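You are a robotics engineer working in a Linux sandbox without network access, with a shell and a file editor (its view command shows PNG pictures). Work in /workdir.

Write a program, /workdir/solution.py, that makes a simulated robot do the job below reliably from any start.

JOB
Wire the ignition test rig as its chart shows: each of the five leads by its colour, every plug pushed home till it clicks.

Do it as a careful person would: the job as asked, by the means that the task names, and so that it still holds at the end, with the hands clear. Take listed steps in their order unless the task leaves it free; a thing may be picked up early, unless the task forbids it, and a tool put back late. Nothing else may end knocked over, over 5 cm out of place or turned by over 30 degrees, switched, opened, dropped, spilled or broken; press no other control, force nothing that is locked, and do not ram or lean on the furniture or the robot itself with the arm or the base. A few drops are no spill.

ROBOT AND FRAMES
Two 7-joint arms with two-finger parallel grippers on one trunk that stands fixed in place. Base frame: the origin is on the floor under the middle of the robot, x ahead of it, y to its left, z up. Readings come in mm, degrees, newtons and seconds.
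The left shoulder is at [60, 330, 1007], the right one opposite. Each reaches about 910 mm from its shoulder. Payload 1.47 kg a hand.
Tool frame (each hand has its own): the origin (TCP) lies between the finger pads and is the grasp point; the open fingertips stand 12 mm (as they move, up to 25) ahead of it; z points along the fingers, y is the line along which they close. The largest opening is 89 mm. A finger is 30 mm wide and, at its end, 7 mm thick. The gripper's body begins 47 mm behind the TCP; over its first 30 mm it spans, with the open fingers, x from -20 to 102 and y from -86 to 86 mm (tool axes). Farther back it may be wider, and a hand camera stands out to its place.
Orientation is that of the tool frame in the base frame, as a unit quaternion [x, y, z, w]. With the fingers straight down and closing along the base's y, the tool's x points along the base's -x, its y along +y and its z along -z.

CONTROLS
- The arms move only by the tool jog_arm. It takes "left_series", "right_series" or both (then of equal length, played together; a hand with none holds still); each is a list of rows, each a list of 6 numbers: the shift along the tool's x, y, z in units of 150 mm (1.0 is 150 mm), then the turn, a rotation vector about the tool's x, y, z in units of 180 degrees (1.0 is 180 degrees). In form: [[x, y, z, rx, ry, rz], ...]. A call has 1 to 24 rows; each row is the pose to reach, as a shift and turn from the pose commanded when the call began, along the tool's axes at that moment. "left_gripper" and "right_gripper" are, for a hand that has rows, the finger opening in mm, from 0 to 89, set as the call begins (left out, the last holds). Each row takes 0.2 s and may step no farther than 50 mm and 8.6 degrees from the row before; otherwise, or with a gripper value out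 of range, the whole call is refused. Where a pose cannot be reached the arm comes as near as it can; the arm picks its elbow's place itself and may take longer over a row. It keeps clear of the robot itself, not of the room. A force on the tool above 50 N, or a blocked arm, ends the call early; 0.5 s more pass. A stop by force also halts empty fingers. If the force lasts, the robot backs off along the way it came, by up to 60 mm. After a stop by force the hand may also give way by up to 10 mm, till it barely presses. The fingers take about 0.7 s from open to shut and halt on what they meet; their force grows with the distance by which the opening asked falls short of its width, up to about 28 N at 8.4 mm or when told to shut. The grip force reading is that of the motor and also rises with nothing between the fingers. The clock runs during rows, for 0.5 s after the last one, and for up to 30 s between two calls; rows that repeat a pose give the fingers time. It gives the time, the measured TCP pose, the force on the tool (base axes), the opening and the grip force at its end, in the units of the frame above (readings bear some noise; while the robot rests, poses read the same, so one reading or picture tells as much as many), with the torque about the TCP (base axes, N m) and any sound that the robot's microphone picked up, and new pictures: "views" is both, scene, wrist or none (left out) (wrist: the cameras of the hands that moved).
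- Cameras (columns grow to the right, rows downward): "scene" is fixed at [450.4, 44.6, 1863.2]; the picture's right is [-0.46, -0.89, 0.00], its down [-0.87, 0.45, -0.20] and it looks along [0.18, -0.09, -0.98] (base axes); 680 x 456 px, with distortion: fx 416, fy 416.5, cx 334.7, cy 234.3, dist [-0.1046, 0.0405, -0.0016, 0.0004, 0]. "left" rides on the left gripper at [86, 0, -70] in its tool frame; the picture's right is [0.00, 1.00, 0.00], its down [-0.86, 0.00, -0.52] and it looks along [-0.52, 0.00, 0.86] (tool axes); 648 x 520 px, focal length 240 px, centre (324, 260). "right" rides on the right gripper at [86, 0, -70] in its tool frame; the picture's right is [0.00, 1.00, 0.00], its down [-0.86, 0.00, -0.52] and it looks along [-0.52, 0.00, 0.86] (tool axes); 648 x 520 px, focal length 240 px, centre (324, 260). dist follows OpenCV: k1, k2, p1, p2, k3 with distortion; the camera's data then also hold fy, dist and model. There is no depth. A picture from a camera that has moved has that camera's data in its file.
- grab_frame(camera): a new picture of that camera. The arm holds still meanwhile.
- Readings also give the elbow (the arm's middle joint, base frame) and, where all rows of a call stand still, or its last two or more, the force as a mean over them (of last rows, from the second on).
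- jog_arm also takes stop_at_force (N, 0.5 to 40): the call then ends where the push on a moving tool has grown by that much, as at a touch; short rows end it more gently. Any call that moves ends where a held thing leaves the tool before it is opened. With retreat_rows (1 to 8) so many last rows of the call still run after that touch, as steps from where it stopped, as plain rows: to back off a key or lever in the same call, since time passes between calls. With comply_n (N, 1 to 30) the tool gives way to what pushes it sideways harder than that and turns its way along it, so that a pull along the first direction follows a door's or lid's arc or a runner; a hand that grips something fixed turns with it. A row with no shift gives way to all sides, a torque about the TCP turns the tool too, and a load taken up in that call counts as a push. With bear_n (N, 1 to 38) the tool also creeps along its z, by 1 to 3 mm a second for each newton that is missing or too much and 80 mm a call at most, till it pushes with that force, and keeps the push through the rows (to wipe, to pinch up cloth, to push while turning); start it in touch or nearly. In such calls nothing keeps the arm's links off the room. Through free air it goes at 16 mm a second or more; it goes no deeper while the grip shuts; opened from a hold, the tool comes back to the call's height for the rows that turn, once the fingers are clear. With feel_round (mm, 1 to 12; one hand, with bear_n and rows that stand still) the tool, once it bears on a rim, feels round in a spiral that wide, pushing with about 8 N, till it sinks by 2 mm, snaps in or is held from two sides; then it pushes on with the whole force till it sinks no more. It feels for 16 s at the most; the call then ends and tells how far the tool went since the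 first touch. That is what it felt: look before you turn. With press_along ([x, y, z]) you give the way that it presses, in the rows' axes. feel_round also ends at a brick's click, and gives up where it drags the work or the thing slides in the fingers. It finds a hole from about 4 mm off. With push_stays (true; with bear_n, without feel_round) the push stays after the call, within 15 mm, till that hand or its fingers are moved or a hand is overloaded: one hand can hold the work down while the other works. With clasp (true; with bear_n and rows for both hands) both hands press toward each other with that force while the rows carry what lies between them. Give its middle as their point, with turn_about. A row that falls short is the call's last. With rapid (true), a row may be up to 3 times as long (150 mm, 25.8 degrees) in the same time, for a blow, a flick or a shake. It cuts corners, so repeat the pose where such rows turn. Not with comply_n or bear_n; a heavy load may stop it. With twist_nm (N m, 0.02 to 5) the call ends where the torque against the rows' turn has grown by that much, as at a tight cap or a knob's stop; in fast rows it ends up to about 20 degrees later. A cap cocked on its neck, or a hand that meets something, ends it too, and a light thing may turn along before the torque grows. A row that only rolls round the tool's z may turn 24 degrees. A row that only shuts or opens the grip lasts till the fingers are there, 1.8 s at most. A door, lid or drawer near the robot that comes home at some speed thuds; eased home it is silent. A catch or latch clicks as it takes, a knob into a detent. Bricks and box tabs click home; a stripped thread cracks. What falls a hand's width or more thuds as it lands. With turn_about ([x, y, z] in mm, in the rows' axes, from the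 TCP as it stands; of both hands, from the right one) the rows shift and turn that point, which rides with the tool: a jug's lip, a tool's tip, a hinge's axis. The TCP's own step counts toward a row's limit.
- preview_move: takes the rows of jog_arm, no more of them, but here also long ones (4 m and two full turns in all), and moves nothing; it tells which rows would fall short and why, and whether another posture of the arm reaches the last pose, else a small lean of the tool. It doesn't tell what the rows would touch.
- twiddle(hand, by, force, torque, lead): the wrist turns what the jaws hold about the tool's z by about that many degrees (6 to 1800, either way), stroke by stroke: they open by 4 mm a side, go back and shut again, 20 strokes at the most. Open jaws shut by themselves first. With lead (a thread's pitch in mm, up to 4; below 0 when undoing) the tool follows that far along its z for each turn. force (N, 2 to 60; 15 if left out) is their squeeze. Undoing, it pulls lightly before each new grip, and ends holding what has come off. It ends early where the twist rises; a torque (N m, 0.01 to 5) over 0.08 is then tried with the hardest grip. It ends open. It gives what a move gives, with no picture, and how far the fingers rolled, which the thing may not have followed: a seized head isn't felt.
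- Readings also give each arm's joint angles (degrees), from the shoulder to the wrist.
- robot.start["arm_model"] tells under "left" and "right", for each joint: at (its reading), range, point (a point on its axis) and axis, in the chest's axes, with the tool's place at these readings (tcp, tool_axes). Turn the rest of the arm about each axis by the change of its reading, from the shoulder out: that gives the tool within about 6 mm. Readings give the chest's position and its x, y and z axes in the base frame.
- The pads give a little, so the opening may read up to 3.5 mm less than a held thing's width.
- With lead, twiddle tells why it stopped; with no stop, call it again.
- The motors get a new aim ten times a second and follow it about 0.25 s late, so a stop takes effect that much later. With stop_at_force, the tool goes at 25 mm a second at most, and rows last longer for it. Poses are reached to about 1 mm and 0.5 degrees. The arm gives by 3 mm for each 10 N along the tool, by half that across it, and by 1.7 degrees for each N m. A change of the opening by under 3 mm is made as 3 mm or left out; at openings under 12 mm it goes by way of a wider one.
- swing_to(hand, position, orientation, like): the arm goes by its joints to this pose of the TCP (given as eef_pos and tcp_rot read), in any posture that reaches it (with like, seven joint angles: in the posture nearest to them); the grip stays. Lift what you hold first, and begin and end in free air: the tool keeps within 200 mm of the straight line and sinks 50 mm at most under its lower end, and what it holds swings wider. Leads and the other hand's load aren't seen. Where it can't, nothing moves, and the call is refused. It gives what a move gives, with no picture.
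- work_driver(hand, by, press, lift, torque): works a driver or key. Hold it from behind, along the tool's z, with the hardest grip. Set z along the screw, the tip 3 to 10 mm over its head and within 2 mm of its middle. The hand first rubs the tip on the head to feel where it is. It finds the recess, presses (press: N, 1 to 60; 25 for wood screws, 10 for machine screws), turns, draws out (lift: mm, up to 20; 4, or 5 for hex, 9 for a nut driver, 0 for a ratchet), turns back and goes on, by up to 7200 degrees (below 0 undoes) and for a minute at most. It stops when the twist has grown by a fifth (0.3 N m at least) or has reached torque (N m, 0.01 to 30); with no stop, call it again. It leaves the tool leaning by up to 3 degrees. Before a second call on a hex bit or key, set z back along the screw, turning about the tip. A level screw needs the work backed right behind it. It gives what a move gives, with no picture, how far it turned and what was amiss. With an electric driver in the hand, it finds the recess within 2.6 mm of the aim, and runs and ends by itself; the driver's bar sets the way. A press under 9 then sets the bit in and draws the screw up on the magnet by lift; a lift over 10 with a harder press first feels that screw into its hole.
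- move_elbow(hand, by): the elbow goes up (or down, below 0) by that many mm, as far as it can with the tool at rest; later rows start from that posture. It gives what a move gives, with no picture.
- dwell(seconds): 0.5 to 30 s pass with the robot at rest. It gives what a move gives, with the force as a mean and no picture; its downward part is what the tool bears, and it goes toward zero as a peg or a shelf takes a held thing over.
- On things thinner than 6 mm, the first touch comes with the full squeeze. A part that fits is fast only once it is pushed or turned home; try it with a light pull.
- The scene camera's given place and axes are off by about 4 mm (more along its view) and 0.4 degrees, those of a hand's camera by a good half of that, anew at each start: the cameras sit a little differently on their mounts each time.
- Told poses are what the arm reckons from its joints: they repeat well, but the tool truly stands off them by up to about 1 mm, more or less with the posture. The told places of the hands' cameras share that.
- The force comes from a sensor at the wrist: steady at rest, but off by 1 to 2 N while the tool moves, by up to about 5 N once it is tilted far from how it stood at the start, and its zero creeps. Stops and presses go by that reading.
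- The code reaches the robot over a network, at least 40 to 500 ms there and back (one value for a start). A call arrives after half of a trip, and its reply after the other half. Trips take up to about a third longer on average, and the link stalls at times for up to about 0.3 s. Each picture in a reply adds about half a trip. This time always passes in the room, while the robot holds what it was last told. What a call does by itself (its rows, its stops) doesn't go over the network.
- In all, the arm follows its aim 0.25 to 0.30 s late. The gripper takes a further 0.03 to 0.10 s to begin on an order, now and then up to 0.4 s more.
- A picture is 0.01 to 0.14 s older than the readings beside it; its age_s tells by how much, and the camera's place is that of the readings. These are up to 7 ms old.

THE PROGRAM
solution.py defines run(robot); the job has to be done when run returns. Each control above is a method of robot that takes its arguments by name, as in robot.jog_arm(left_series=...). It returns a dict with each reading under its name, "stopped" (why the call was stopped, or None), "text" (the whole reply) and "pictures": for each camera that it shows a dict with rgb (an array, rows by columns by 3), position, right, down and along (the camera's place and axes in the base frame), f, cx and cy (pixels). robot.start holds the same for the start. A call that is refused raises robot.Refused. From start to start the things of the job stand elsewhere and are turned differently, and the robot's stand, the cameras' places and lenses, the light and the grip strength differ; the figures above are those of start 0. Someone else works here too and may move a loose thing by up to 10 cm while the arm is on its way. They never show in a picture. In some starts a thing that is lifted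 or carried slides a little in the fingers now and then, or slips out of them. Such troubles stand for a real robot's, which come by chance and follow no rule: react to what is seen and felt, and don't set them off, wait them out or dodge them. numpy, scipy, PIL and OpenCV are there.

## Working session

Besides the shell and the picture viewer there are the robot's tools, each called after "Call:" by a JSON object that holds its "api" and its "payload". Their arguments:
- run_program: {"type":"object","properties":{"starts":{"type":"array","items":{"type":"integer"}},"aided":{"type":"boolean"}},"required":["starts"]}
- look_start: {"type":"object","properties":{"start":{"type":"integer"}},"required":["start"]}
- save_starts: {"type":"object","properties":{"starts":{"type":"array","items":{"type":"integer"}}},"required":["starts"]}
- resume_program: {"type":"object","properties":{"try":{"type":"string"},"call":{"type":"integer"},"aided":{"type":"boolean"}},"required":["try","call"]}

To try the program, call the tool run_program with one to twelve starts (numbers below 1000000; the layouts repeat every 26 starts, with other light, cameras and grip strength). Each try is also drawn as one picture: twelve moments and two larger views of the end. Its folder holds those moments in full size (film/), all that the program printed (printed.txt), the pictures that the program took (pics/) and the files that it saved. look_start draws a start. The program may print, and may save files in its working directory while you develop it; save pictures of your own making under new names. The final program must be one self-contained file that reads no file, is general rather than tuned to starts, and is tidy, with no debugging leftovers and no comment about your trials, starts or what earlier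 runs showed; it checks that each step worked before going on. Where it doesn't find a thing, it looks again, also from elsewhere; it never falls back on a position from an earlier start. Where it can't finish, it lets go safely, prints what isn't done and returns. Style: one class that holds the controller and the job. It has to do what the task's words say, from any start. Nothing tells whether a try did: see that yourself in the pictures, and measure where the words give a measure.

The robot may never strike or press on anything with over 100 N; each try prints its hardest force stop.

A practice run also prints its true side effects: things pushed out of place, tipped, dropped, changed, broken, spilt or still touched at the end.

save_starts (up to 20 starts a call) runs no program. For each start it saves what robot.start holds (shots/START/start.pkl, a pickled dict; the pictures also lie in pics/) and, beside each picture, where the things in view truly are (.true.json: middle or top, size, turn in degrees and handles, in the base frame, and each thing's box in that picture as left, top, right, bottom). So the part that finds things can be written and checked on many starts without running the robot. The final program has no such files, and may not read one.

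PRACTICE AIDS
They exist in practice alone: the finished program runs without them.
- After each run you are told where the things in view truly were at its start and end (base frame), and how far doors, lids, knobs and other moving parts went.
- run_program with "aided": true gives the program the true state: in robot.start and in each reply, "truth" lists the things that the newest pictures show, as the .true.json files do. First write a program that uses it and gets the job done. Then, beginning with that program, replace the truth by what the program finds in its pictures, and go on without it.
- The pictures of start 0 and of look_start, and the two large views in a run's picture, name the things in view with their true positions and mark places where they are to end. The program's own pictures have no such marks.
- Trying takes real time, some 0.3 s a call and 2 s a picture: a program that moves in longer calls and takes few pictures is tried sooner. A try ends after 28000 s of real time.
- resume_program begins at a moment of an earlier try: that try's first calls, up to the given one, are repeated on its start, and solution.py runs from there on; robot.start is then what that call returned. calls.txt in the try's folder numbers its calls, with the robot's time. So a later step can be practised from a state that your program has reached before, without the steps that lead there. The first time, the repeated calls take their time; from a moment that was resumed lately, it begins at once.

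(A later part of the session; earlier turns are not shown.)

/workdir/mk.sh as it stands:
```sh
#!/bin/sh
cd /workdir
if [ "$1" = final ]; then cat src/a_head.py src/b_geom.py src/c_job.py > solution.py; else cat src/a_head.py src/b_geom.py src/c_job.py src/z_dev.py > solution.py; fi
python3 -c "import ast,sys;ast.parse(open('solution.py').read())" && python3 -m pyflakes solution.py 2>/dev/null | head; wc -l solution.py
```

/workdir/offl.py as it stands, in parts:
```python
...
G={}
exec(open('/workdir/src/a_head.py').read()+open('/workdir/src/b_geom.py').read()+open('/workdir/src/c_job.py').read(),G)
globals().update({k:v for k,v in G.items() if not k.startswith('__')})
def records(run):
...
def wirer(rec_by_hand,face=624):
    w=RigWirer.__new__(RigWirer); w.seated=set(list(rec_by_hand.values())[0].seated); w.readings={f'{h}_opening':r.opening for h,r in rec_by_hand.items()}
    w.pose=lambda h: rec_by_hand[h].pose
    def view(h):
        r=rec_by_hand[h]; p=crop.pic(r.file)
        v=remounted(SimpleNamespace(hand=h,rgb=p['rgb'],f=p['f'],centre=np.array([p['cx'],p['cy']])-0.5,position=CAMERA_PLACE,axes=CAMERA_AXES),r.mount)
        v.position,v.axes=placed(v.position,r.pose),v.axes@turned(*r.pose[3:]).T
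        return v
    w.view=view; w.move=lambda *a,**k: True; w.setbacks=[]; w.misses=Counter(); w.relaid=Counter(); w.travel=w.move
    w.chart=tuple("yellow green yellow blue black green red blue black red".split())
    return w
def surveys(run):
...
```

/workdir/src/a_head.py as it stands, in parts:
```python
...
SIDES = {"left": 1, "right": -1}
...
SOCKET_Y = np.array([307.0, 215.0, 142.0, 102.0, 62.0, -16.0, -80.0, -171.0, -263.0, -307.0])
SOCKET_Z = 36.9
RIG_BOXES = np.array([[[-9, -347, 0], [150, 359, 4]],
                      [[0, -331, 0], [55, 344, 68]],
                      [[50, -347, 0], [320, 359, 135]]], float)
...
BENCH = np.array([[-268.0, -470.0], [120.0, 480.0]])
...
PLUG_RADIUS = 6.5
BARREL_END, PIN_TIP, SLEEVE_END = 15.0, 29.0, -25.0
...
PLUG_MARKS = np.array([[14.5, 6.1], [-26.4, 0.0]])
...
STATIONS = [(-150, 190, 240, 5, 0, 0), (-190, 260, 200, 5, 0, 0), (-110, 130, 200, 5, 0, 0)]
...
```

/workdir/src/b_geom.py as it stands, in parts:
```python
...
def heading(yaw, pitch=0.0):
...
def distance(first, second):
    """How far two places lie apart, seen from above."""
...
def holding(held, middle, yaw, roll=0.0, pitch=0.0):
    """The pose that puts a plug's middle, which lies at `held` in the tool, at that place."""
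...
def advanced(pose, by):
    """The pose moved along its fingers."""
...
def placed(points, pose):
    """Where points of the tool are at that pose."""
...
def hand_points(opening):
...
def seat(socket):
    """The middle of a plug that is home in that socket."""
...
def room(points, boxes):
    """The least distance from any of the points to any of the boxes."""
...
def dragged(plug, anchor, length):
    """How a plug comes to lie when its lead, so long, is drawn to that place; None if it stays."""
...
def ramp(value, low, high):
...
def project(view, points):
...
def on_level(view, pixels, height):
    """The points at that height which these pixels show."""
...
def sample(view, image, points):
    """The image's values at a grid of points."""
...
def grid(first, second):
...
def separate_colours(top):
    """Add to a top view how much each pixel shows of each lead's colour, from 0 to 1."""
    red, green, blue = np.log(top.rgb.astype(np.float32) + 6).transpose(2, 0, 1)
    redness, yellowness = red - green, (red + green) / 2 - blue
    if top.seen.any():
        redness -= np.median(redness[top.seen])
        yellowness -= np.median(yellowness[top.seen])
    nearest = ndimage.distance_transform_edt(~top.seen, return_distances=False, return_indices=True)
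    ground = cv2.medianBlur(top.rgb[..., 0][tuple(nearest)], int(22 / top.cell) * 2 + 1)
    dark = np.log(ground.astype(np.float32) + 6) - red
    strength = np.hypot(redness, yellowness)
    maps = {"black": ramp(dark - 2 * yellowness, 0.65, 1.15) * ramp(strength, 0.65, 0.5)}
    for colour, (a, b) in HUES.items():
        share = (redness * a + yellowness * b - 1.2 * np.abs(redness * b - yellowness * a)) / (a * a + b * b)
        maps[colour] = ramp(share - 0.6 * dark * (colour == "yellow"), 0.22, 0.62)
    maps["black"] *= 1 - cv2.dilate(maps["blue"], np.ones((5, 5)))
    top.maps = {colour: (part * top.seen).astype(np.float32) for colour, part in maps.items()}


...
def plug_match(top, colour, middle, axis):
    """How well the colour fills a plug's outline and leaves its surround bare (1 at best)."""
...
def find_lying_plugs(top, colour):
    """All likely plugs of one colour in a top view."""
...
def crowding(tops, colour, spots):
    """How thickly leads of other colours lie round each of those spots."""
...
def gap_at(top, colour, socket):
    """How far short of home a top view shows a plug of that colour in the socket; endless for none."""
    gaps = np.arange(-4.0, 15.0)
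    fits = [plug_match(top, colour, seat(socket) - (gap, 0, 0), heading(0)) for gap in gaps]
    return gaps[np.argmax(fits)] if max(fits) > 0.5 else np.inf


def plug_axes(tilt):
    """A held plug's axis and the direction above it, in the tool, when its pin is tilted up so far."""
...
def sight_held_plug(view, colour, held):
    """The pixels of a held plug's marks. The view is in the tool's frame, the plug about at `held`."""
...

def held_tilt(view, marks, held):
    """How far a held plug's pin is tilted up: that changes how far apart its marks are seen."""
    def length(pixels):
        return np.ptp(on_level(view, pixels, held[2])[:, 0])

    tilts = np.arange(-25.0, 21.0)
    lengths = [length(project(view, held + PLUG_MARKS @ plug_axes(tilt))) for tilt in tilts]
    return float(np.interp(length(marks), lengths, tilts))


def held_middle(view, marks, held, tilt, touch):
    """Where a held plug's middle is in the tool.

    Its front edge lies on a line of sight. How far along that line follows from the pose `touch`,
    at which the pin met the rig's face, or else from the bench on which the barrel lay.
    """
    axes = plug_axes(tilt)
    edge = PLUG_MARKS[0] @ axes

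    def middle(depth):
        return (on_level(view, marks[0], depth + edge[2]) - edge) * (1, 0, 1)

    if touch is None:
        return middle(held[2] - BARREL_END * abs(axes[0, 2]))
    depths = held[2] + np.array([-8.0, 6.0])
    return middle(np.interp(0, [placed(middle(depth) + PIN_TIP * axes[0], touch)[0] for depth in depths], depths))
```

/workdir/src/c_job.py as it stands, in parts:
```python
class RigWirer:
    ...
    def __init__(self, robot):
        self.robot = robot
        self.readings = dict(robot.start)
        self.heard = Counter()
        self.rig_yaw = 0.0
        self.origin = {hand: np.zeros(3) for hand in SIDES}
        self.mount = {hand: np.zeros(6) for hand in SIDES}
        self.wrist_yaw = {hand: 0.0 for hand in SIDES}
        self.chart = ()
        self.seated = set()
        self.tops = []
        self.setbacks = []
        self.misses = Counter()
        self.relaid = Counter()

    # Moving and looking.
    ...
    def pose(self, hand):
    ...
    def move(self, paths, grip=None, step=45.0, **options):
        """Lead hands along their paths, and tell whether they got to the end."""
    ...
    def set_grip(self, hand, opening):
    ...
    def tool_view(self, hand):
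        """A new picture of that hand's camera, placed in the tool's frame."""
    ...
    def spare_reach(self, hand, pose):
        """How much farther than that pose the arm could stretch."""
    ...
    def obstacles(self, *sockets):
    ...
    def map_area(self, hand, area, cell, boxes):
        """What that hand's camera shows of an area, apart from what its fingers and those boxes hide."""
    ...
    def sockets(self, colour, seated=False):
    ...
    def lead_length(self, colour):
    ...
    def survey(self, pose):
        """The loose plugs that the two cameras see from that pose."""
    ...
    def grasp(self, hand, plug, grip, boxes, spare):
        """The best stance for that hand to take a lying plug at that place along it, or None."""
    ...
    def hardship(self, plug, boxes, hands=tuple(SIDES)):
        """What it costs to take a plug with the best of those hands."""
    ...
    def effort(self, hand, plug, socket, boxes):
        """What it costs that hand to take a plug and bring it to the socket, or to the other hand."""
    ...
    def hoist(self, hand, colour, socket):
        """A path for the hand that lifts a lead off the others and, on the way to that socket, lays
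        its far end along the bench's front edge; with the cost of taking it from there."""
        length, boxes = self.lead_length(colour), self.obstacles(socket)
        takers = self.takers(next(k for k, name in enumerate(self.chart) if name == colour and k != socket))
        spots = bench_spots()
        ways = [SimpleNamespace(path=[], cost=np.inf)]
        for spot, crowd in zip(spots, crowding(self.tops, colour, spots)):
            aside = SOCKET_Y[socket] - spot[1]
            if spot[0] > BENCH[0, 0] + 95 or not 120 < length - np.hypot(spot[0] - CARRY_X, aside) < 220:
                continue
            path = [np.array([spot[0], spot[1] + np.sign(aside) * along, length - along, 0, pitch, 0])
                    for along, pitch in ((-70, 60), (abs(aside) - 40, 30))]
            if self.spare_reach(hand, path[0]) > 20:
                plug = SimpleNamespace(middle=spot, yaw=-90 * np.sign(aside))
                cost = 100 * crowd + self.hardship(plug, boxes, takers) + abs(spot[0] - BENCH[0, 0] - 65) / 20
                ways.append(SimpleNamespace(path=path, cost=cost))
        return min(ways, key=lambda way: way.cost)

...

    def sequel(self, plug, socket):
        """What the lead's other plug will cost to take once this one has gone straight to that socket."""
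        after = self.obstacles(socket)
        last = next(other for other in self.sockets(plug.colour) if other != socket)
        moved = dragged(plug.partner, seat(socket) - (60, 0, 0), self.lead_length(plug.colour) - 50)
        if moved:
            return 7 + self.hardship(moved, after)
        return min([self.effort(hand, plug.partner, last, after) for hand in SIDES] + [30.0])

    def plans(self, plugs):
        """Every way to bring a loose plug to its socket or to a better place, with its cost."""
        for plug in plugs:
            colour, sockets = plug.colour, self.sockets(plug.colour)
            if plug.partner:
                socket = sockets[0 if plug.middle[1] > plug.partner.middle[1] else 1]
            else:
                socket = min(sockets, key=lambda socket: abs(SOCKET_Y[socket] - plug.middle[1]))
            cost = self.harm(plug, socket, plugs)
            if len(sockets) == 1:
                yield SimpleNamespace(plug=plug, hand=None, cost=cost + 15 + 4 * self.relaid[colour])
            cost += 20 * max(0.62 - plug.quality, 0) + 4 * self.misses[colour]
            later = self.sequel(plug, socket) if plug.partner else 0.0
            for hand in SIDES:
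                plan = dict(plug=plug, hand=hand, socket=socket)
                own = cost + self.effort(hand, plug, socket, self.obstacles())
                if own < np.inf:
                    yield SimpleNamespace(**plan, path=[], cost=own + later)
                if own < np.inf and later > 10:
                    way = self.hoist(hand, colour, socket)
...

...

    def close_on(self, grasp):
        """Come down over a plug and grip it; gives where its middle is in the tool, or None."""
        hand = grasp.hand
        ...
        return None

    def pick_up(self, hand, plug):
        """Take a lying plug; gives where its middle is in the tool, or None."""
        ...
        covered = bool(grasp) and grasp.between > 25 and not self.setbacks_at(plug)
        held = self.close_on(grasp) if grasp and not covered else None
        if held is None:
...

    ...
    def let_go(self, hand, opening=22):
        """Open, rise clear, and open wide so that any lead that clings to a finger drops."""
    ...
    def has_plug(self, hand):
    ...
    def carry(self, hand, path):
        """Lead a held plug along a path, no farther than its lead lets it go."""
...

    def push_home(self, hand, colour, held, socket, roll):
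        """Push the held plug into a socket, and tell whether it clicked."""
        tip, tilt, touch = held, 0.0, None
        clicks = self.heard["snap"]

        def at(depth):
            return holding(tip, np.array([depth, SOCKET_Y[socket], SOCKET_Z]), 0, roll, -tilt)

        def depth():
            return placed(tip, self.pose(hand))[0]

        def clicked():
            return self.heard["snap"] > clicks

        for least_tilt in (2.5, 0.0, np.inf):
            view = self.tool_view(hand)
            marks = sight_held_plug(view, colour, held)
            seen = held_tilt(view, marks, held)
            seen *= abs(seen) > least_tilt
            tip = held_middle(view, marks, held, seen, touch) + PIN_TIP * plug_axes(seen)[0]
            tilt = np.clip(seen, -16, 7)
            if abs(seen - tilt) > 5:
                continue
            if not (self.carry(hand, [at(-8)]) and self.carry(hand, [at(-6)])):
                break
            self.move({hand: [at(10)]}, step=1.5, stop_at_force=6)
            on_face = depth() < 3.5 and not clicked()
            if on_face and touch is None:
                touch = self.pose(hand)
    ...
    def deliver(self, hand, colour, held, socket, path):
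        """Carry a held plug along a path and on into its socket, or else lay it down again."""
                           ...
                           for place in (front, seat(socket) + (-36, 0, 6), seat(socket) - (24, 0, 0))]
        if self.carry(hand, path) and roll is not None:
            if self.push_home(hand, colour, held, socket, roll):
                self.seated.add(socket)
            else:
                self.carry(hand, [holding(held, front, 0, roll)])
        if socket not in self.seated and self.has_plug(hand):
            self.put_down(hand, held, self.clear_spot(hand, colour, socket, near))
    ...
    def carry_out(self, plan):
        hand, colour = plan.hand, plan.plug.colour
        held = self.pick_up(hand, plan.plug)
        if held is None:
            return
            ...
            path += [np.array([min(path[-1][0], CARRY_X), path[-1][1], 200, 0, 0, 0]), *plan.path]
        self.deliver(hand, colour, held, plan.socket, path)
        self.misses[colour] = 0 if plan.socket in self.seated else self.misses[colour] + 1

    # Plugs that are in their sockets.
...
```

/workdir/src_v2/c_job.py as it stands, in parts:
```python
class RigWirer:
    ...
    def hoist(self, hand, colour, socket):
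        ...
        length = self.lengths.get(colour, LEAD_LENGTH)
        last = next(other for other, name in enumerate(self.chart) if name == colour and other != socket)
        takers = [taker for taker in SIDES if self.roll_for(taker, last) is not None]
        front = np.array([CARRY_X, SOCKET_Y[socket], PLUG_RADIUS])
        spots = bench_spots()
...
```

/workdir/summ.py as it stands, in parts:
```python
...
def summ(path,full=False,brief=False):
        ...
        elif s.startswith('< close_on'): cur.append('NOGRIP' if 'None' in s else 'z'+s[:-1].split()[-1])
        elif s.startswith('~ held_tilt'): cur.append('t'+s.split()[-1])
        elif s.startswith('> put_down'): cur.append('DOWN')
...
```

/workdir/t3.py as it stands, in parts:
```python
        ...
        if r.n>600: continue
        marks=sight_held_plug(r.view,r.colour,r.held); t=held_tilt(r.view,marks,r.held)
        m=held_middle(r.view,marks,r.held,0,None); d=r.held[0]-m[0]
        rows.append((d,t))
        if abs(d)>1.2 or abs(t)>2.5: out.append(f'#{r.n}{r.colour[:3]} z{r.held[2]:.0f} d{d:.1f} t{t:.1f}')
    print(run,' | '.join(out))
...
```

View /workdir/v/a.png

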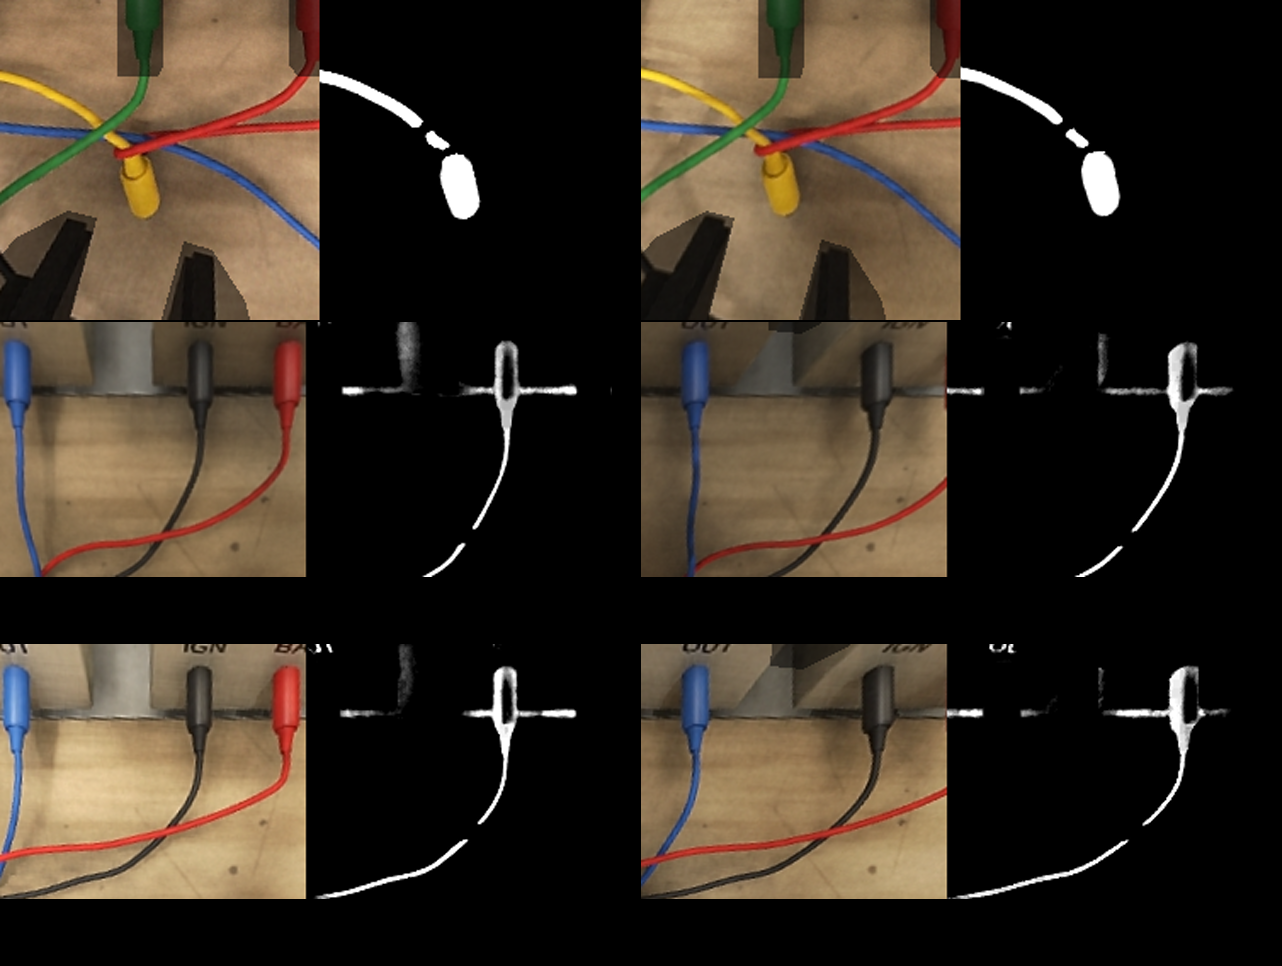

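```bash
cd /workdir && python3 - <<'EOF'
def sub(s,a,b,new):
    i=s.index(a); j=s.index(b,i) if b else len(s); return s[:i]+new+s[j:]
def rep(s,a,b):
    assert a in s, a
    return s.replace(a,b)
p='src/b_geom.py'; s=open(p).read()
s=rep(s,'''    maps["black"] *= 1 - cv2.dilate(maps["blue"], np.ones((5, 5)))
''','''    # A blue lead's edges look black, and a black barrel has a bright streak along it.
    streak = cv2.getStructuringElement(cv2.MORPH_ELLIPSE, (int(4 / top.cell) * 2 + 1,) * 2)
    maps["black"] = cv2.morphologyEx(maps["black"] * (1 - cv2.dilate(maps["blue"], np.ones((5, 5)))),
                                     cv2.MORPH_CLOSE, streak)
''')
s=sub(s,'def held_tilt','def held_middle','''def held_tilt(view, marks, held):
    """How far a held plug's pin is tilted up, going by how far apart its marks are seen, and
    whether the place of its front edge bears that out."""
    def places(pixels):
        return on_level(view, pixels, held[2])[:, 0]

    tilts = np.arange(-25.0, 21.0)
    expected = [places(project(view, held + PLUG_MARKS @ plug_axes(tilt))) for tilt in tilts]
    tilt = float(np.interp(np.ptp(places(marks)), np.ptp(expected, axis=1), tilts))
    ahead = expected[tilts.searchsorted(0)][0] - places(marks)[0]
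    return tilt, abs(ahead / 0.33 - tilt) < 6 + abs(tilt) / 5


''')
open(p,'w').write(s)

p='src/c_job.py'; s=open(p).read()
s=rep(s,"        self.misses = Counter()\n","        self.misses = Counter()\n        self.snags = Counter()\n")
s=rep(s,'''        takers = self.takers(next(k for k, name in enumerate(self.chart) if name == colour and k != socket))
''','''        last = next(other for other, name in enumerate(self.chart) if name == colour and other != socket)
        takers = self.takers(last)
''')
s=rep(s,'''                cost = 100 * crowd + self.hardship(plug, boxes, takers) + abs(spot[0] - BENCH[0, 0] - 65) / 20
''','''                cost = 80 * crowd + self.hardship(plug, boxes, takers)
                cost += abs(spot[0] - BENCH[0, 0] - 65) / 20 + abs(spot[1] - SOCKET_Y[last]) / 150
''')
s=sub(s,'    def sequel','    def plans','''    def sequel(self, plug, socket):
        """What it costs later when a lead's first plug goes straight to that socket.

        A lead that is folded far back hooks round the leads that lie on it.
        """
        last = next(other for other in self.sockets(plug.colour) if other != socket)
        cost = 18 * ramp((plug.middle[1] - SOCKET_Y[socket]) * np.sign(last - socket), 115, 230)
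        if plug.partner is None:
            return cost
        after = self.obstacles(socket)
        moved = dragged(plug.partner, seat(socket) - (60, 0, 0), self.lead_length(plug.colour) - 50)
        if moved:
            return cost + 2 + 80 * crowding(self.tops, plug.colour, moved.middle[None])[0] + self.hardship(moved, after)
        return cost + min([self.effort(hand, plug.partner, last, after) for hand in SIDES] + [30.0])

''')
s=rep(s,'''            cost += 20 * max(0.62 - plug.quality, 0) + 4 * self.misses[colour]
            later = self.sequel(plug, socket) if plug.partner else 0.0
''','''            cost += 20 * max(0.62 - plug.quality, 0) + 10 * self.snags[colour]
            later = self.sequel(plug, socket) if len(sockets) == 2 else 0.0
''')
s=rep(s,"own = cost + self.effort(hand, plug, socket, self.obstacles())","own = cost + self.effort(hand, plug, socket, self.obstacles()) + 4 * self.misses[hand, socket]")
s=sub(s,'    def close_on','    def pick_up','''    def close_on(self, grasp, flatten):
        """Come down over a plug and grip it; gives where its middle is in the tool, or None.

        The fingers stop short of the bench where a lead lies there, or to press the plug flat.
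        """
        hand = grasp.hand
        short = (flatten or grasp.beside > 12) and grasp.pose[5] == 0
        descent = [advanced(grasp.pose, depth) for depth in (range(-7, -3) if short else range(-4, 4))]
        for _ in range(2 * self.move({hand: [advanced(grasp.pose, -60), advanced(grasp.pose, -20)]}, grasp.opening)):
            touched = not self.move({hand: descent}, step=4, stop_at_force=2.5)
            if self.pose(hand)[2] < grasp.pose[2] + 5.5:
                self.move({hand: [advanced(self.pose(hand), -0.4 * touched)]})
                self.set_grip(hand, 0)
                if abs(self.readings[f"{hand}_opening"] - 2 * PLUG_RADIUS) > 1.2:
                    break
                if flatten and short:
                    self.move({hand: [advanced(self.pose(hand), 12)]}, step=1, stop_at_force=20)
                gap = self.pose(hand)[2] - grasp.pose[2]
                return grasp.held + (0, 0, 0.4 if touched and gap < 2.4 else gap)
        self.let_go(hand, grasp.opening)
        return None

''')
s=rep(s,"    def pick_up(self, hand, plug):","    def pick_up(self, hand, plug, flatten):")
s=rep(s,"self.close_on(grasp) if","self.close_on(grasp, flatten) if")
s=sub(s,'    def push_home','            if not (self.carry(hand, [at(-8)])','''    def push_home(self, hand, colour, held, socket, roll):
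        """Push the held plug into a socket, and tell whether it clicked."""
        tip, tilt, touch = held, 0.0, None
        clicks = self.heard["snap"]

        def at(depth):
            return holding(tip, np.array([depth, SOCKET_Y[socket], SOCKET_Z]), 0, roll, -tilt)

        def depth():
            return placed(tip, self.pose(hand))[0]

        def clicked():
            return self.heard["snap"] > clicks

        for attempt in range(3):
            view = self.tool_view(hand)
            marks = sight_held_plug(view, colour, held)
            seen, sure = held_tilt(view, marks, held)
            seen *= (sure and abs(seen) > 2.5, sure, not sure)[attempt]
            tip = held_middle(view, marks, held, seen, touch) + PIN_TIP * plug_axes(seen)[0]
            for tilt in np.linspace(seen, 0, 9):
                home = at(PIN_TIP - BARREL_END)
                if self.spare_reach(hand, home) > 10 and room(placed(hand_points(13), home), RIG_BOXES) > 1:
                    break
            if abs(seen - tilt) > 5:
                continue
''')
s=rep(s,"            if on_face and touch is None:","            if on_face and attempt == 0:")
s=rep(s,'''        if self.carry(hand, path) and roll is not None:
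            if self.push_home(hand, colour, held, socket, roll):
                self.seated.add(socket)
            else:
                self.carry(hand, [holding(held, front, 0, roll)])
''','''        if not self.carry(hand, path):
            self.snags[colour] += self.has_plug(hand)
        elif roll is not None and self.push_home(hand, colour, held, socket, roll):
            self.seated.add(socket)
            self.snags[colour] = 0
        elif roll is not None:
            self.misses[hand, socket] += 1
            self.carry(hand, [holding(held, front, 0, roll)])
''')
s=rep(s,"        held = self.pick_up(hand, plan.plug)\n","        held = self.pick_up(hand, plan.plug, any(self.misses[other, plan.socket] for other in SIDES))\n")
s=rep(s,"        self.misses[colour] = 0 if plan.socket in self.seated else self.misses[colour] + 1\n","")
s=rep(s,"        hand, colour = plan.hand, plan.plug.colour\n","        hand = plan.hand\n")
s=rep(s,"self.deliver(hand, colour, held, plan.socket, path)","self.deliver(hand, plan.plug.colour, held, plan.socket, path)")
s=rep(s,"        self.misses[colour] = 0\n","        self.snags[colour] = 0\n")
s=rep(s,'''cost=cost + 15 + 4 * self.relaid[colour])''','''cost=cost + 15 + 4 * self.relaid[colour])''')
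open(p,'w').write(s)
s=open('ih3.py').read().replace("t=held_tilt(r.view,marks,r.held)","t,sure=held_tilt(r.view,marks,r.held)"); open('ih3.py','w').write(s)
s=open('t3.py').read().replace("t=held_tilt(r.view,marks,r.held)","t,sure=held_tilt(r.view,marks,r.held)").replace("t{t:.1f}')","t{t:.1f}{\"\" if sure else \"X\"}')"); open('t3.py','w').write(s)
s=open('offl.py').read().replace("w.relaid=Counter();","w.relaid=Counter(); w.snags=Counter();"); open('offl.py','w').write(s)
s=open('summ.py').read().replace("cur.append('t'+s.split()[-1])","cur.append('t'+s[12:].replace('[','').replace(']','').replace(' True','').replace(' False','X').strip())"); open('summ.py','w').write(s)
EOF
./mk.sh; python3 t3.py '011_*' '014_*'; python3 t4.py | tail -4; python3 t2.py 011_start0:20,60 011_start10:20,59 011_start25:20 011_start3:20 014_start2:20 014_start1:20 014_start6:20
```

```text
1169 solution.py
011_start0 #87gre z19 d1.6 t-3.8X | #318red z23 d-1.4 t-6.0
011_start10 #35red z19 d1.4 t-0.8 | #154yel z23 d-1.3 t-2.6 | #171gre z24 d-0.1 t-3.2 | #264blu z19 d1.3 t-0.8
011_start25 #72yel z22 d2.4 t7.8 | #175red z19 d1.9 t0.3
011_start3 #34gre z19 d2.1 t0.8 | #51yel z21 d1.6 t1.4 | #68yel z19 d3.0 t3.1X | #103red z19 d1.3 t1.5 | #138blu z19 d1.5 t1.5 | #236bla z19 d2.6 t1.5X
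014_start1 
014_start2 #311blu z19 d2.0 t0.3X | #370gre z19 d1.8 t1.3 | #554yel z19 d5.4 t15.8 | #579yel z19 d5.4 t15.8
014_start3 #53yel z21 d0.5 t11.4X | #127yel z19 d0.4 t8.3 | #151yel z19 d1.3 t0.7 | #185red z19 d0.7 t-7.8X | #242blu z19 d2.0 t1.1
014_start6 #173red z23 d4.0 t2.1X
86 [-0.71 -0.2   0.46  1.1   1.93] [-1.82 -0.78 -0.04  1.05  1.82]
014_start6 221 [0.48 0.5  0.51 0.48 0.43 0.33 0.28]
014_start6 224 [0.46 0.48 0.47 0.43 0.38 0.27 0.23]
014_start1 234 [0.63 0.66 0.67 0.63 0.55 0.4  0.31]
014_start1 237 [0.49 0.5  0.5  0.45 0.39 0.28 0.23]
011_start0 25 1.5s [] red(-114,394,90) red(-113,-53,-90) yel(-84,230,82) yel(-56,-151,-81) gre(-115,-427,-94) gre(-19,-2,63) blu(-35,205,86) blu(-57,-288,-92) bla(-156,-151,-86) bla(-178,394,93)
      blu(205) l>3 14.1 | blu(-288) r>7 14.4 | yel(230) l>0 21.2 | yel(230) l>0 H[-208.   75.] 24.0 | gre(-427) r>5 H[-223. -300.] 28.9
011_start0 61 1.1s [3, 7] red(-114,394,90) red(-113,-53,-90) yel(-84,231,83) yel(-56,-151,-76) gre(-116,-428,-93) gre(-20,1,58) bla(-157,-151,-87) bla(-179,394,92)
      yel(231) l>0 18.2 | bla(-151) r>8 21.7 | yel(231) l>0 H[-208.   75.] 22.5 | gre(-428) r>5 H[-223. -300.] 27.4 | red(-53) r>9 27.9
011_start10 25 1.6s [] red(-15,403,75) red(-125,-27,-105) yel(-51,-113,-90) yel(-81,269,102) gre(-38,57,79) gre(-96,-380,-89) blu(-185,67,93) blu(-157,-423,-86) bla(-126,-289,-91) bla(-101,256,85)
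      red(-27) r>9 H[-223.  -10.] 16.3 | gre(57) l>1 16.7 | red(-27) r>9 19.4 | yel(269) l>0 20.1 | blu(67) l>3 21.5
011_start10 60 1.3s [6, 9] yel(-87,185,79) yel(-32,-117,-4) gre(-84,4,68) gre(-102,-410,-129) blu(-185,67,93) blu(-157,-424,-86) bla(-126,-289,-92) bla(-101,256,87)
      yel(185) l>0 11.1 | yel(-117) l>2 H[-208.  380.] 15.2 | bla(-289) r>8 19.5 | blu(67) l>3 19.5 | gre(4) l>1 22.6
011_start25 25 1.3s [] red(-129,370,88) red(-139,-74,-91) yel(-75,311,94) yel(-41,-69,-84) gre(-88,176,92) gre(-57,-272,-85) blu(-192,69,94) blu(-159,-419,-86) bla(-231,260,90) bla(-222,-284,-89)
      yel(311) l>0 12.3 | gre(176) l>1 14.0 | blu(69) l>3 18.9 | red(-74) r>9 20.8 | yel(-69) l>2 H[-208.  395.] 23.9
011_start3 25 1.3s [] red(-186,438,99) red(-122,-2,-81) yel(-54,-22,-89) yel(-53,363,89) gre(-85,122,94) gre(-57,-326,-85) blu(-180,132,89) blu(-139,-358,-83) bla(-218,-221,-93) bla(-192,324,87)
      gre(122) l>1 14.9 | yel(363) l>0 15.9 | blu(132) l>3 17.5 | gre(122) r>1 20.1 | blu(132) r>3 22.9
014_start2 25 1.4s [] red(-95,436,86) red(-125,-8,-92) yel(-49,217,87) yel(-61,-167,-91) gre(-60,100,64) gre(-108,-343,-90) blu(-70,189,62) blu(-193,-286,-99) bla(-227,-106,-91) bla(-223,439,90)
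      yel(217) l>0 18.5 | bla(-106) r>8 20.9 | gre(-343) r>5 H[-193.  275.] 24.6 | yel(-167) l>2 H[-178.  380.] 27.2 | yel(-167) r>2 H[-193.  -90.] 27.6
014_start1 25 1.4s [] red(-140,-82,-99) red(-103,359,87) yel(-71,229,95) yel(-32,-153,-82) gre(-109,58,88) gre(-127,-392,-91) blu(-184,-343,-97) blu(-113,140,84) bla(-229,-296,-104) bla(-119,237,76)
      yel(229) l>0 11.0 | bla(-296) r>8 21.0 | blu(140) l>3 27.7 | red(-82) r>9 28.6 | yel(-153) l>2 H[-208.  380.] 28.9
014_start6 25 1.4s [] red(-122,337,90) red(-123,-108,-90) yel(-90,245,97) yel(-33,-129,-87) gre(-92,-351,-96) gre(-36,87,90) blu(-238,-292,-97) blu(-167,184,93) bla(-147,-188,-100) bla(-208,319,71)
      gre(87) l>1 10.6 | yel(245) l>0 13.6 | blu(-292) r>7 20.9 | gre(87) r>1 21.5 | bla(-188) r>8 22.0
```

```bash
cd /workdir && sed -i 's|return tilt, abs(ahead / 0.33 - tilt) < 6 + abs(tilt) / 5|return tilt, abs(3 * ahead - 1.4 - tilt) < 6 + abs(tilt) / 5|; s|if max(fits) > 0.5 else np.inf|if max(fits) > 0.43 else np.inf|' src/b_geom.py && cat > t5.py <<'EOF'
from offl import *
for run in ('011_start0','011_start10','011_start25','011_start3','014_start1','014_start2','014_start3','014_start6'):
    S=surveys(run)[:22]; true=[]; ph=[]
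    for s in S:
        w=wirer(s); P=w.survey(STATIONS[0]); n=len(w.sockets('black')); f=[]
        for p in sorted((p for t in w.tops for p in find_lying_plugs(t,'black')),key=lambda p:-p.quality):
            if all(distance(p.middle,o.middle)>14 for o in f): f.append(p)
        true+=[p.quality for p in f[:n]]+[0]*(n-len(f)); ph+=[(s['left'].n,p.middle[:2].round().tolist(),round(p.quality,2)) for p in f[n:]]
    print(run,'true',np.round(np.percentile(true,[0,10,50]),2),'phantoms',ph[:6])
r=[r for r in records('011_start3') if r.ctx.startswith('> check_seats')][:4]
for r in r:
    w=wirer({r.hand:r}); y=r.pose[1]; top=w.map_area(r.hand,np.array([[-110,y-170],[90,y+170]]),1.0,[])
    print([round(max(plug_match(top,w.chart[k],seat(k)-(g,0,0),heading(0)) for g in range(-4,15)),2) for k in range(10)])
EOF
python3 t5.py
```

```text
011_start0 true [0.64 0.65 0.67] phantoms []
011_start10 true [0.54 0.59 0.62] phantoms []
011_start25 true [0.77 0.78 0.78] phantoms []
011_start3 true [0.   0.66 0.68] phantoms []
014_start1 true [0.   0.34 0.61] phantoms []
014_start2 true [0.63 0.66 0.67] phantoms []
014_start3 true [0.6  0.66 0.68] phantoms []
014_start6 true [0.63 0.64 0.67] phantoms []
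[0.84, 0.0, 0.14, 0.0, 0.0, 0.0, 0.0, 0.0, 0.0, 0.0]
[0.0, 0.0, 0.0, 0.0, 0.0, 0.0, 0.0, 0.88, 0.01, 0.85]
[0.0, 0.0, 0.83, 0.0, 0.03, 0.28, 0.0, 0.0, 0.0, 0.0]
[0.0, 0.0, 0.0, 0.0, 0.0, 0.31, 0.87, 0.87, 0.0, 0.0]
```

```bash
cd /workdir && cat > t6.py <<'EOF'
from offl import *
ims=[]
def feats(top):
    red, green, blue = np.log(top.rgb.astype(np.float32) + 6).transpose(2, 0, 1)
    a, b = red - green, (red + green) / 2 - blue
    m=(np.median(a[top.seen]),np.median(b[top.seen]))
    ground = cv2.medianBlur(top.rgb[..., 0], int(22 / top.cell) * 2 + 1)
    return a-m[0],b-m[1],np.log(ground.astype(np.float32) + 6) - red,m
for run in ('011_start0','011_start10','011_start25','011_start3','014_start1','014_start2','014_start6'):
    s=surveys(run)[0]; w=wirer(s); P=w.survey(STATIONS[0])
    for p in P:
        if p.colour not in('black','blue'): continue
        a,b,d,m=feats(p.top); al,ac=grid(np.arange(-12,13.),np.arange(-4,5.)); pts=p.middle+al[...,None]*heading(p.yaw)+ac[...,None]*heading(p.yaw+90)
        v=[sample(p.top,x,pts).mean(0)[[0,2,4,6,8]] for x in (a,b,d)]
        if p.middle[1]>0: print(run[4:],p.colour,f'q{p.quality:.2f} bench {m[0]:.2f},{m[1]:.2f}',*[' '.join(f'{q:.2f}' for q in x)+' |' for x in v])
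        if p.colour=='black':
            al,ac=grid(np.arange(-60,40.,.6),np.arange(-20,20.,.6)); pts=p.middle+al[...,None]*heading(p.yaw)+ac[...,None]*heading(p.yaw+90)
            ims.append(np.vstack([sample(p.top,p.top.rgb,pts),np.dstack([sample(p.top,p.top.maps[c],pts)*255 for c in('black','black','blue')]).astype(np.uint8)]))
crop.grid(ims,'a',14)
EOF
python3 t6.py
```

```text
start0 blue q0.85 bench 0.18,0.42 -0.46 -0.39 -0.43 -0.54 -0.58 | -0.97 -0.87 -0.93 -1.06 -1.11 | 0.54 0.24 0.45 0.81 1.07 |
start0 black q0.64 bench 0.18,0.42 -0.09 -0.13 -0.13 -0.12 -0.09 | -0.26 -0.33 -0.33 -0.32 -0.23 | 1.15 0.88 0.77 1.07 1.30 |
start10 blue q0.85 bench 0.17,0.41 -0.60 -0.55 -0.52 -0.61 -0.62 | -1.14 -1.06 -1.03 -1.14 -1.17 | 1.05 0.79 0.73 0.96 1.15 |
start10 black q0.63 bench 0.21,0.45 -0.09 -0.13 -0.13 -0.11 -0.07 | -0.24 -0.32 -0.33 -0.31 -0.24 | 0.62 0.30 0.32 0.64 0.89 |
start25 blue q0.83 bench 0.16,0.41 -0.61 -0.53 -0.52 -0.57 -0.59 | -1.12 -1.00 -1.00 -1.06 -1.10 | 1.02 0.73 0.73 0.84 1.05 |
start25 black q0.78 bench 0.16,0.41 -0.04 -0.07 -0.08 -0.07 -0.04 | -0.20 -0.28 -0.30 -0.29 -0.24 | 1.15 0.90 0.52 0.72 1.05 |
start3 blue q0.84 bench 0.18,0.40 -0.52 -0.48 -0.47 -0.53 -0.55 | -1.06 -0.97 -0.96 -1.04 -1.09 | 0.91 0.63 0.60 0.75 1.00 |
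start3 black q0.68 bench 0.18,0.40 -0.06 -0.11 -0.12 -0.11 -0.07 | -0.19 -0.30 -0.32 -0.31 -0.21 | 1.04 0.81 0.60 0.84 1.11 |
start1 blue q0.78 bench 0.11,0.30 -0.34 -0.38 -0.44 -0.50 -0.42 | -0.84 -0.85 -0.93 -1.01 -0.96 | 0.64 0.55 0.69 0.89 1.00 |
start1 black q0.57 bench 0.11,0.30 -0.04 -0.08 -0.08 -0.07 -0.02 | -0.17 -0.25 -0.27 -0.25 -0.14 | 0.63 0.41 0.43 0.70 0.94 |
start2 blue q0.85 bench 0.19,0.36 -0.45 -0.38 -0.42 -0.55 -0.53 | -0.98 -0.87 -0.92 -1.10 -1.10 | 0.62 0.29 0.44 0.87 1.02 |
start2 black q0.66 bench 0.19,0.36 -0.08 -0.10 -0.11 -0.11 -0.05 | -0.26 -0.30 -0.33 -0.32 -0.28 | 1.10 0.92 0.79 0.96 1.12 |
start6 blue q0.85 bench 0.21,0.45 -0.58 -0.49 -0.45 -0.51 -0.56 | -1.13 -1.00 -0.96 -1.05 -1.12 | 0.96 0.59 0.52 0.73 1.01 |
start6 black q0.63 bench 0.21,0.45 -0.09 -0.14 -0.13 -0.11 -0.10 | -0.22 -0.32 -0.33 -0.30 -0.24 | 1.18 0.94 0.67 0.88 1.14 |
```

View /workdir/v/a.png

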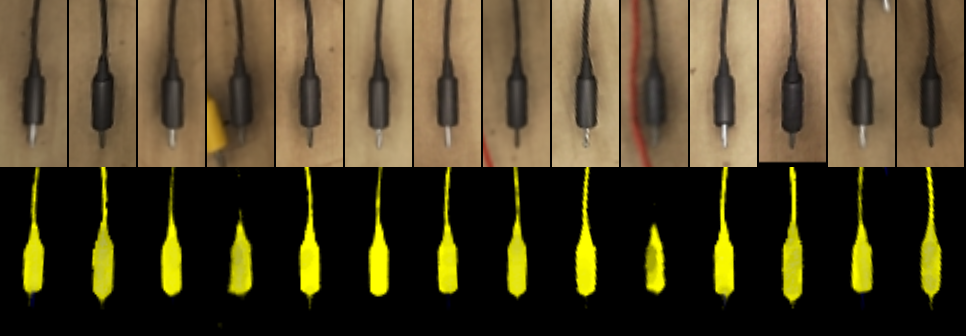

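```bash
cd /workdir && python3 - <<'EOF'
p='src/b_geom.py'; s=open(p).read()
i=s.index('    streak = cv2'); j=s.index('    top.maps = {')
s=s[:i]+'''    maps["black"] *= ramp(cv2.dilate(maps["blue"], np.ones((5, 5))), 0.8, 0.4)
    streak = cv2.getStructuringElement(cv2.MORPH_ELLIPSE, (int(4 / top.cell) * 2 + 1,) * 2)
    maps["black"] = cv2.morphologyEx(maps["black"], cv2.MORPH_CLOSE, streak)
'''+s[j:]
open(p,'w').write(s)
EOF
python3 t5.py | head -8; python3 t4.py | tail -4;  python3 t1.py | grep -E "survey0|blue" | cut -c1-330 | head -4; ./mk.sh
```

```text
011_start0 true [0.75 0.76 0.78] phantoms []
011_start10 true [0.63 0.68 0.7 ] phantoms []
011_start25 true [0.77 0.78 0.78] phantoms []
011_start3 true [0.   0.75 0.77] phantoms []
014_start1 true [0.   0.34 0.62] phantoms []
014_start2 true [0.69 0.79 0.81] phantoms []
014_start3 true [0.66 0.76 0.77] phantoms []
014_start6 true [0.76 0.77 0.78] phantoms []
014_start6 221 [0.62 0.65 0.66 0.61 0.55 0.41 0.34]
014_start6 224 [0.54 0.56 0.55 0.5  0.43 0.3  0.25]
014_start1 234 [0.63 0.66 0.67 0.63 0.55 0.4  0.31]
014_start1 237 [0.52 0.54 0.54 0.49 0.42 0.3  0.25]
011_start0 survey0 [('red', [0, 0, 0], 0), ('red', [0, 0, 0], 0), ('yel', [0, 0, 0], 0), ('yel', [0, 7, 13], 11), ('gre', [0, 5, 0], 2), ('gre', [0, 1, 0], 1), ('blu', [0, 0, 0], 0), ('blu', [0, 0, 0], 4), ('bla', [0, 1, 0], 1), ('bla', [0, 0, 0], 0)]
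    blue #28:0,0,0/0 #46:0,0,0/0
011_start10 survey0 [('red', [0, 0, 0], 0), ('red', [0, 2, 11], 0), ('yel', [0, 0, 0], 0), ('yel', [0, 0, 115], 0), ('gre', [0, 0, 63], 5), ('gre', [0, 0, 0], 0), ('blu', [0, 0, 0], 0), ('blu', [0, 0, 0], 0), ('bla', [0, 0, 0], 0), ('bla', [91, 0, 0], 0)]
    blue #241:0,0,0/0 #258:0,0,0/0
1169 solution.py
```

Call:
{"api": "run_program", "payload": {"starts": [2,7,8,9]}}

```text
start 2: the program ran to its end; ended at 788 s after 341 calls; force stops 0; side effects: none; picture: runs/015_start2/film.png
truly, at the start (base frame, mm): black lead middle [400.0, 129.0, 742.0]; black plug middle [401.0, 404.0, 746.0], turned 0.0 degrees; black plug middle [398.0, -145.0, 746.0], turned 180.0 degrees; blue lead middle [480.0, -82.0, 743.0]; blue plug middle [555.0, 154.0, 746.0], turned 153.0 degrees; blue plug middle [432.0, -325.0, 746.0], turned 171.0 degrees; red lead middle [514.0, 177.0, 742.0]; red plug middle [530.0, 402.0, 746.0], turned -5.0 degrees; red plug middle [500.0, -49.0, 746.0], turned 175.0 degrees; green lead middle [523.0, -156.0, 742.0]; green plug middle [566.0, 65.0, 746.0], turned 155.0 degrees; green plug middle [517.0, -382.0, 746.0], turned 180.0 degrees; yellow lead middle [570.0, -13.0, 743.0]; yellow plug middle [575.0, 182.0, 746.0], turned -2.0 degrees; yellow plug middle [563.0, -207.0, 746.0], turned 178.0 degrees
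truly, at the end (base frame, mm): black lead middle [513.0, -150.0, 760.0]; black plug middle [612.0, 25.0, 777.0], turned 92.0 degrees; black plug middle [612.0, -300.0, 777.0], turned -121.0 degrees; blue lead middle [543.0, -77.0, 765.0]; blue plug middle [612.0, 65.0, 777.0], turned -90.0 degrees; blue plug middle [612.0, -208.0, 777.0], turned 89.0 degrees; red lead middle [524.0, -200.0, 758.0]; red plug middle [612.0, -117.0, 777.0], turned 90.0 degrees; red plug middle [612.0, -344.0, 777.0], turned -94.0 degrees; green lead middle [549.0, 13.0, 765.0]; green plug middle [608.0, 178.0, 777.0], turned -94.0 degrees; green plug middle [612.0, -53.0, 777.0], turned -91.0 degrees; yellow lead middle [514.0, 182.0, 761.0]; yellow plug middle [612.0, 270.0, 777.0], turned 90.0 degrees; yellow plug middle [612.0, 105.0, 777.0], turned -91.0 degrees; orange shop t-shirt middle [658.0, -666.0, 784.0], its own corners (two of the hem, then the upper outer ends) [[650.0, -573.0, 743.0], [676.0, -677.0, 742.0], [529.0, -586.0, 752.0], [717.0, -598.0, 741.0]], the middle of its top edge [626.0, -777.0, 745.0], 12% lying open
seated 10

start 7: the program ran to its end; ended at 785 s after 308 calls; force stops 0; side effects: none; picture: runs/015_start7/film.png
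truly, at the start (base frame, mm): black lead middle [603.0, -79.0, 744.0]; black plug middle [555.0, 178.0, 747.0], turned 117.0 degrees; black plug middle [616.0, -351.0, 746.0], turned -174.0 degrees; blue lead middle [474.0, -76.0, 742.0]; blue plug middle [501.0, 171.0, 746.0], turned -7.0 degrees; blue plug middle [444.0, -323.0, 746.0], turned 173.0 degrees; red lead middle [584.0, 140.0, 742.0]; red plug middle [612.0, 363.0, 746.0], turned -8.0 degrees; red plug middle [553.0, -83.0, 746.0], turned -177.0 degrees; green lead middle [532.0, -103.0, 742.0]; green plug middle [551.0, 124.0, 746.0], turned -5.0 degrees; green plug middle [511.0, -329.0, 746.0], turned 175.0 degrees; yellow lead middle [611.0, 71.0, 743.0]; yellow plug middle [596.0, 265.0, 747.0], turned 91.0 degrees; yellow plug middle [623.0, -123.0, 746.0], turned -177.0 degrees
truly, at the end (base frame, mm): black lead middle [562.0, -102.0, 754.0]; black plug middle [662.0, 25.0, 777.0], turned 90.0 degrees; black plug middle [662.0, -300.0, 777.0], turned -107.0 degrees; blue lead middle [547.0, -73.0, 756.0]; blue plug middle [662.0, 65.0, 777.0], turned 92.0 degrees; blue plug middle [662.0, -208.0, 777.0], turned -109.0 degrees; red lead middle [553.0, -229.0, 757.0]; red plug middle [662.0, -117.0, 777.0], turned 92.0 degrees; red plug middle [662.0, -344.0, 777.0], turned -90.0 degrees; green lead middle [552.0, 61.0, 758.0]; green plug middle [662.0, 178.0, 777.0], turned -95.0 degrees; green plug middle [662.0, -53.0, 777.0], turned -92.0 degrees; yellow lead middle [565.0, 182.0, 758.0]; yellow plug middle [662.0, 270.0, 777.0], turned 168.0 degrees; yellow plug middle [662.0, 105.0, 777.0], turned -91.0 degrees
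seated 10

start 8: the program ran to its end; ended at 576 s after 250 calls; force stops 0; side effects: none; picture: runs/015_start8/film.png
truly, at the start (base frame, mm): black lead middle [533.0, 6.0, 742.0]; black plug middle [520.0, 280.0, 746.0], turned 3.0 degrees; black plug middle [545.0, -268.0, 746.0], turned -177.0 degrees; blue lead middle [477.0, -94.0, 742.0]; blue plug middle [518.0, 150.0, 746.0], turned -9.0 degrees; blue plug middle [433.0, -338.0, 746.0], turned 171.0 degrees; red lead middle [486.0, 35.0, 743.0]; red plug middle [488.0, 260.0, 746.0], turned -1.0 degrees; red plug middle [475.0, -187.0, 746.0], turned 166.0 degrees; green lead middle [564.0, -185.0, 743.0]; green plug middle [516.0, 37.0, 746.0], turned 165.0 degrees; green plug middle [620.0, -406.0, 746.0], turned -166.0 degrees; yellow lead middle [562.0, 177.0, 743.0]; yellow plug middle [552.0, 372.0, 746.0], turned 3.0 degrees; yellow plug middle [570.0, -17.0, 746.0], turned -177.0 degrees
truly, at the end (base frame, mm): black lead middle [529.0, -54.0, 752.0]; black plug middle [612.0, 75.0, 777.0], turned 93.0 degrees; black plug middle [612.0, -250.0, 777.0], turned -131.0 degrees; blue lead middle [498.0, -28.0, 754.0]; blue plug middle [612.0, 115.0, 777.0], turned -96.0 degrees; blue plug middle [612.0, -158.0, 777.0], turned 93.0 degrees; red lead middle [537.0, -136.0, 754.0]; red plug middle [611.0, -67.0, 777.0], turned -13.0 degrees; red plug middle [612.0, -294.0, 777.0], turned 103.0 degrees; green lead middle [531.0, 75.0, 767.0]; green plug middle [612.0, 228.0, 777.0], turned -96.0 degrees; green plug middle [612.0, -3.0, 777.0], turned 106.0 degrees; yellow lead middle [534.0, 200.0, 762.0]; yellow plug middle [612.0, 320.0, 777.0], turned 154.0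 degrees; yellow plug middle [612.0, 155.0, 777.0], turned -90.0 degrees; orange shop t-shirt middle [658.0, -617.0, 784.0], its own corners (two of the hem, then the upper outer ends) [[650.0, -523.0, 743.0], [676.0, -627.0, 742.0], [529.0, -536.0, 752.0], [717.0, -548.0, 741.0]], the middle of its top edge [626.0, -727.0, 745.0], 12% lying open
seated 10

start 9: the program ran to its end; ended at 509 s after 214 calls; force stops 0; side effects: none; picture: runs/015_start9/film.png
truly, at the start (base frame, mm): black lead middle [543.0, 8.0, 742.0]; black plug middle [565.0, 282.0, 746.0], turned -5.0 degrees; black plug middle [519.0, -265.0, 746.0], turned 175.0 degrees; blue lead middle [456.0, -71.0, 742.0]; blue plug middle [439.0, 177.0, 746.0], turned 0.0 degrees; blue plug middle [475.0, -319.0, 746.0], turned -177.0 degrees; red lead middle [468.0, 99.0, 743.0]; red plug middle [493.0, 324.0, 746.0], turned -8.0 degrees; red plug middle [439.0, -124.0, 747.0], turned -105.0 degrees; green lead middle [580.0, -107.0, 742.0]; green plug middle [568.0, 120.0, 746.0], turned 3.0 degrees; green plug middle [590.0, -334.0, 746.0], turned -177.0 degrees; yellow lead middle [647.0, 151.0, 743.0]; yellow plug middle [646.0, 346.0, 746.0], turned 0.0 degrees; yellow plug middle [646.0, -43.0, 746.0], turned 180.0 degrees
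truly, at the end (base frame, mm): black lead middle [542.0, -129.0, 755.0]; black plug middle [662.0, 25.0, 777.0], turned 91.0 degrees; black plug middle [662.0, -300.0, 777.0], turned -98.0 degrees; blue lead middle [571.0, -95.0, 757.0]; blue plug middle [662.0, 65.0, 777.0], turned -97.0 degrees; blue plug middle [662.0, -208.0, 777.0], turned -97.0 degrees; red lead middle [558.0, -223.0, 754.0]; red plug middle [662.0, -117.0, 777.0], turned 89.0 degrees; red plug middle [662.0, -344.0, 777.0], turned 92.0 degrees; green lead middle [553.0, 62.0, 754.0]; green plug middle [662.0, 178.0, 777.0], turned -107.0 degrees; green plug middle [662.0, -53.0, 777.0], turned -91.0 degrees; yellow lead middle [563.0, 187.0, 757.0]; yellow plug middle [662.0, 270.0, 777.0], turned 110.0 degrees; yellow plug middle [662.0, 105.0, 777.0], turned -91.0 degrees
seated 10
```

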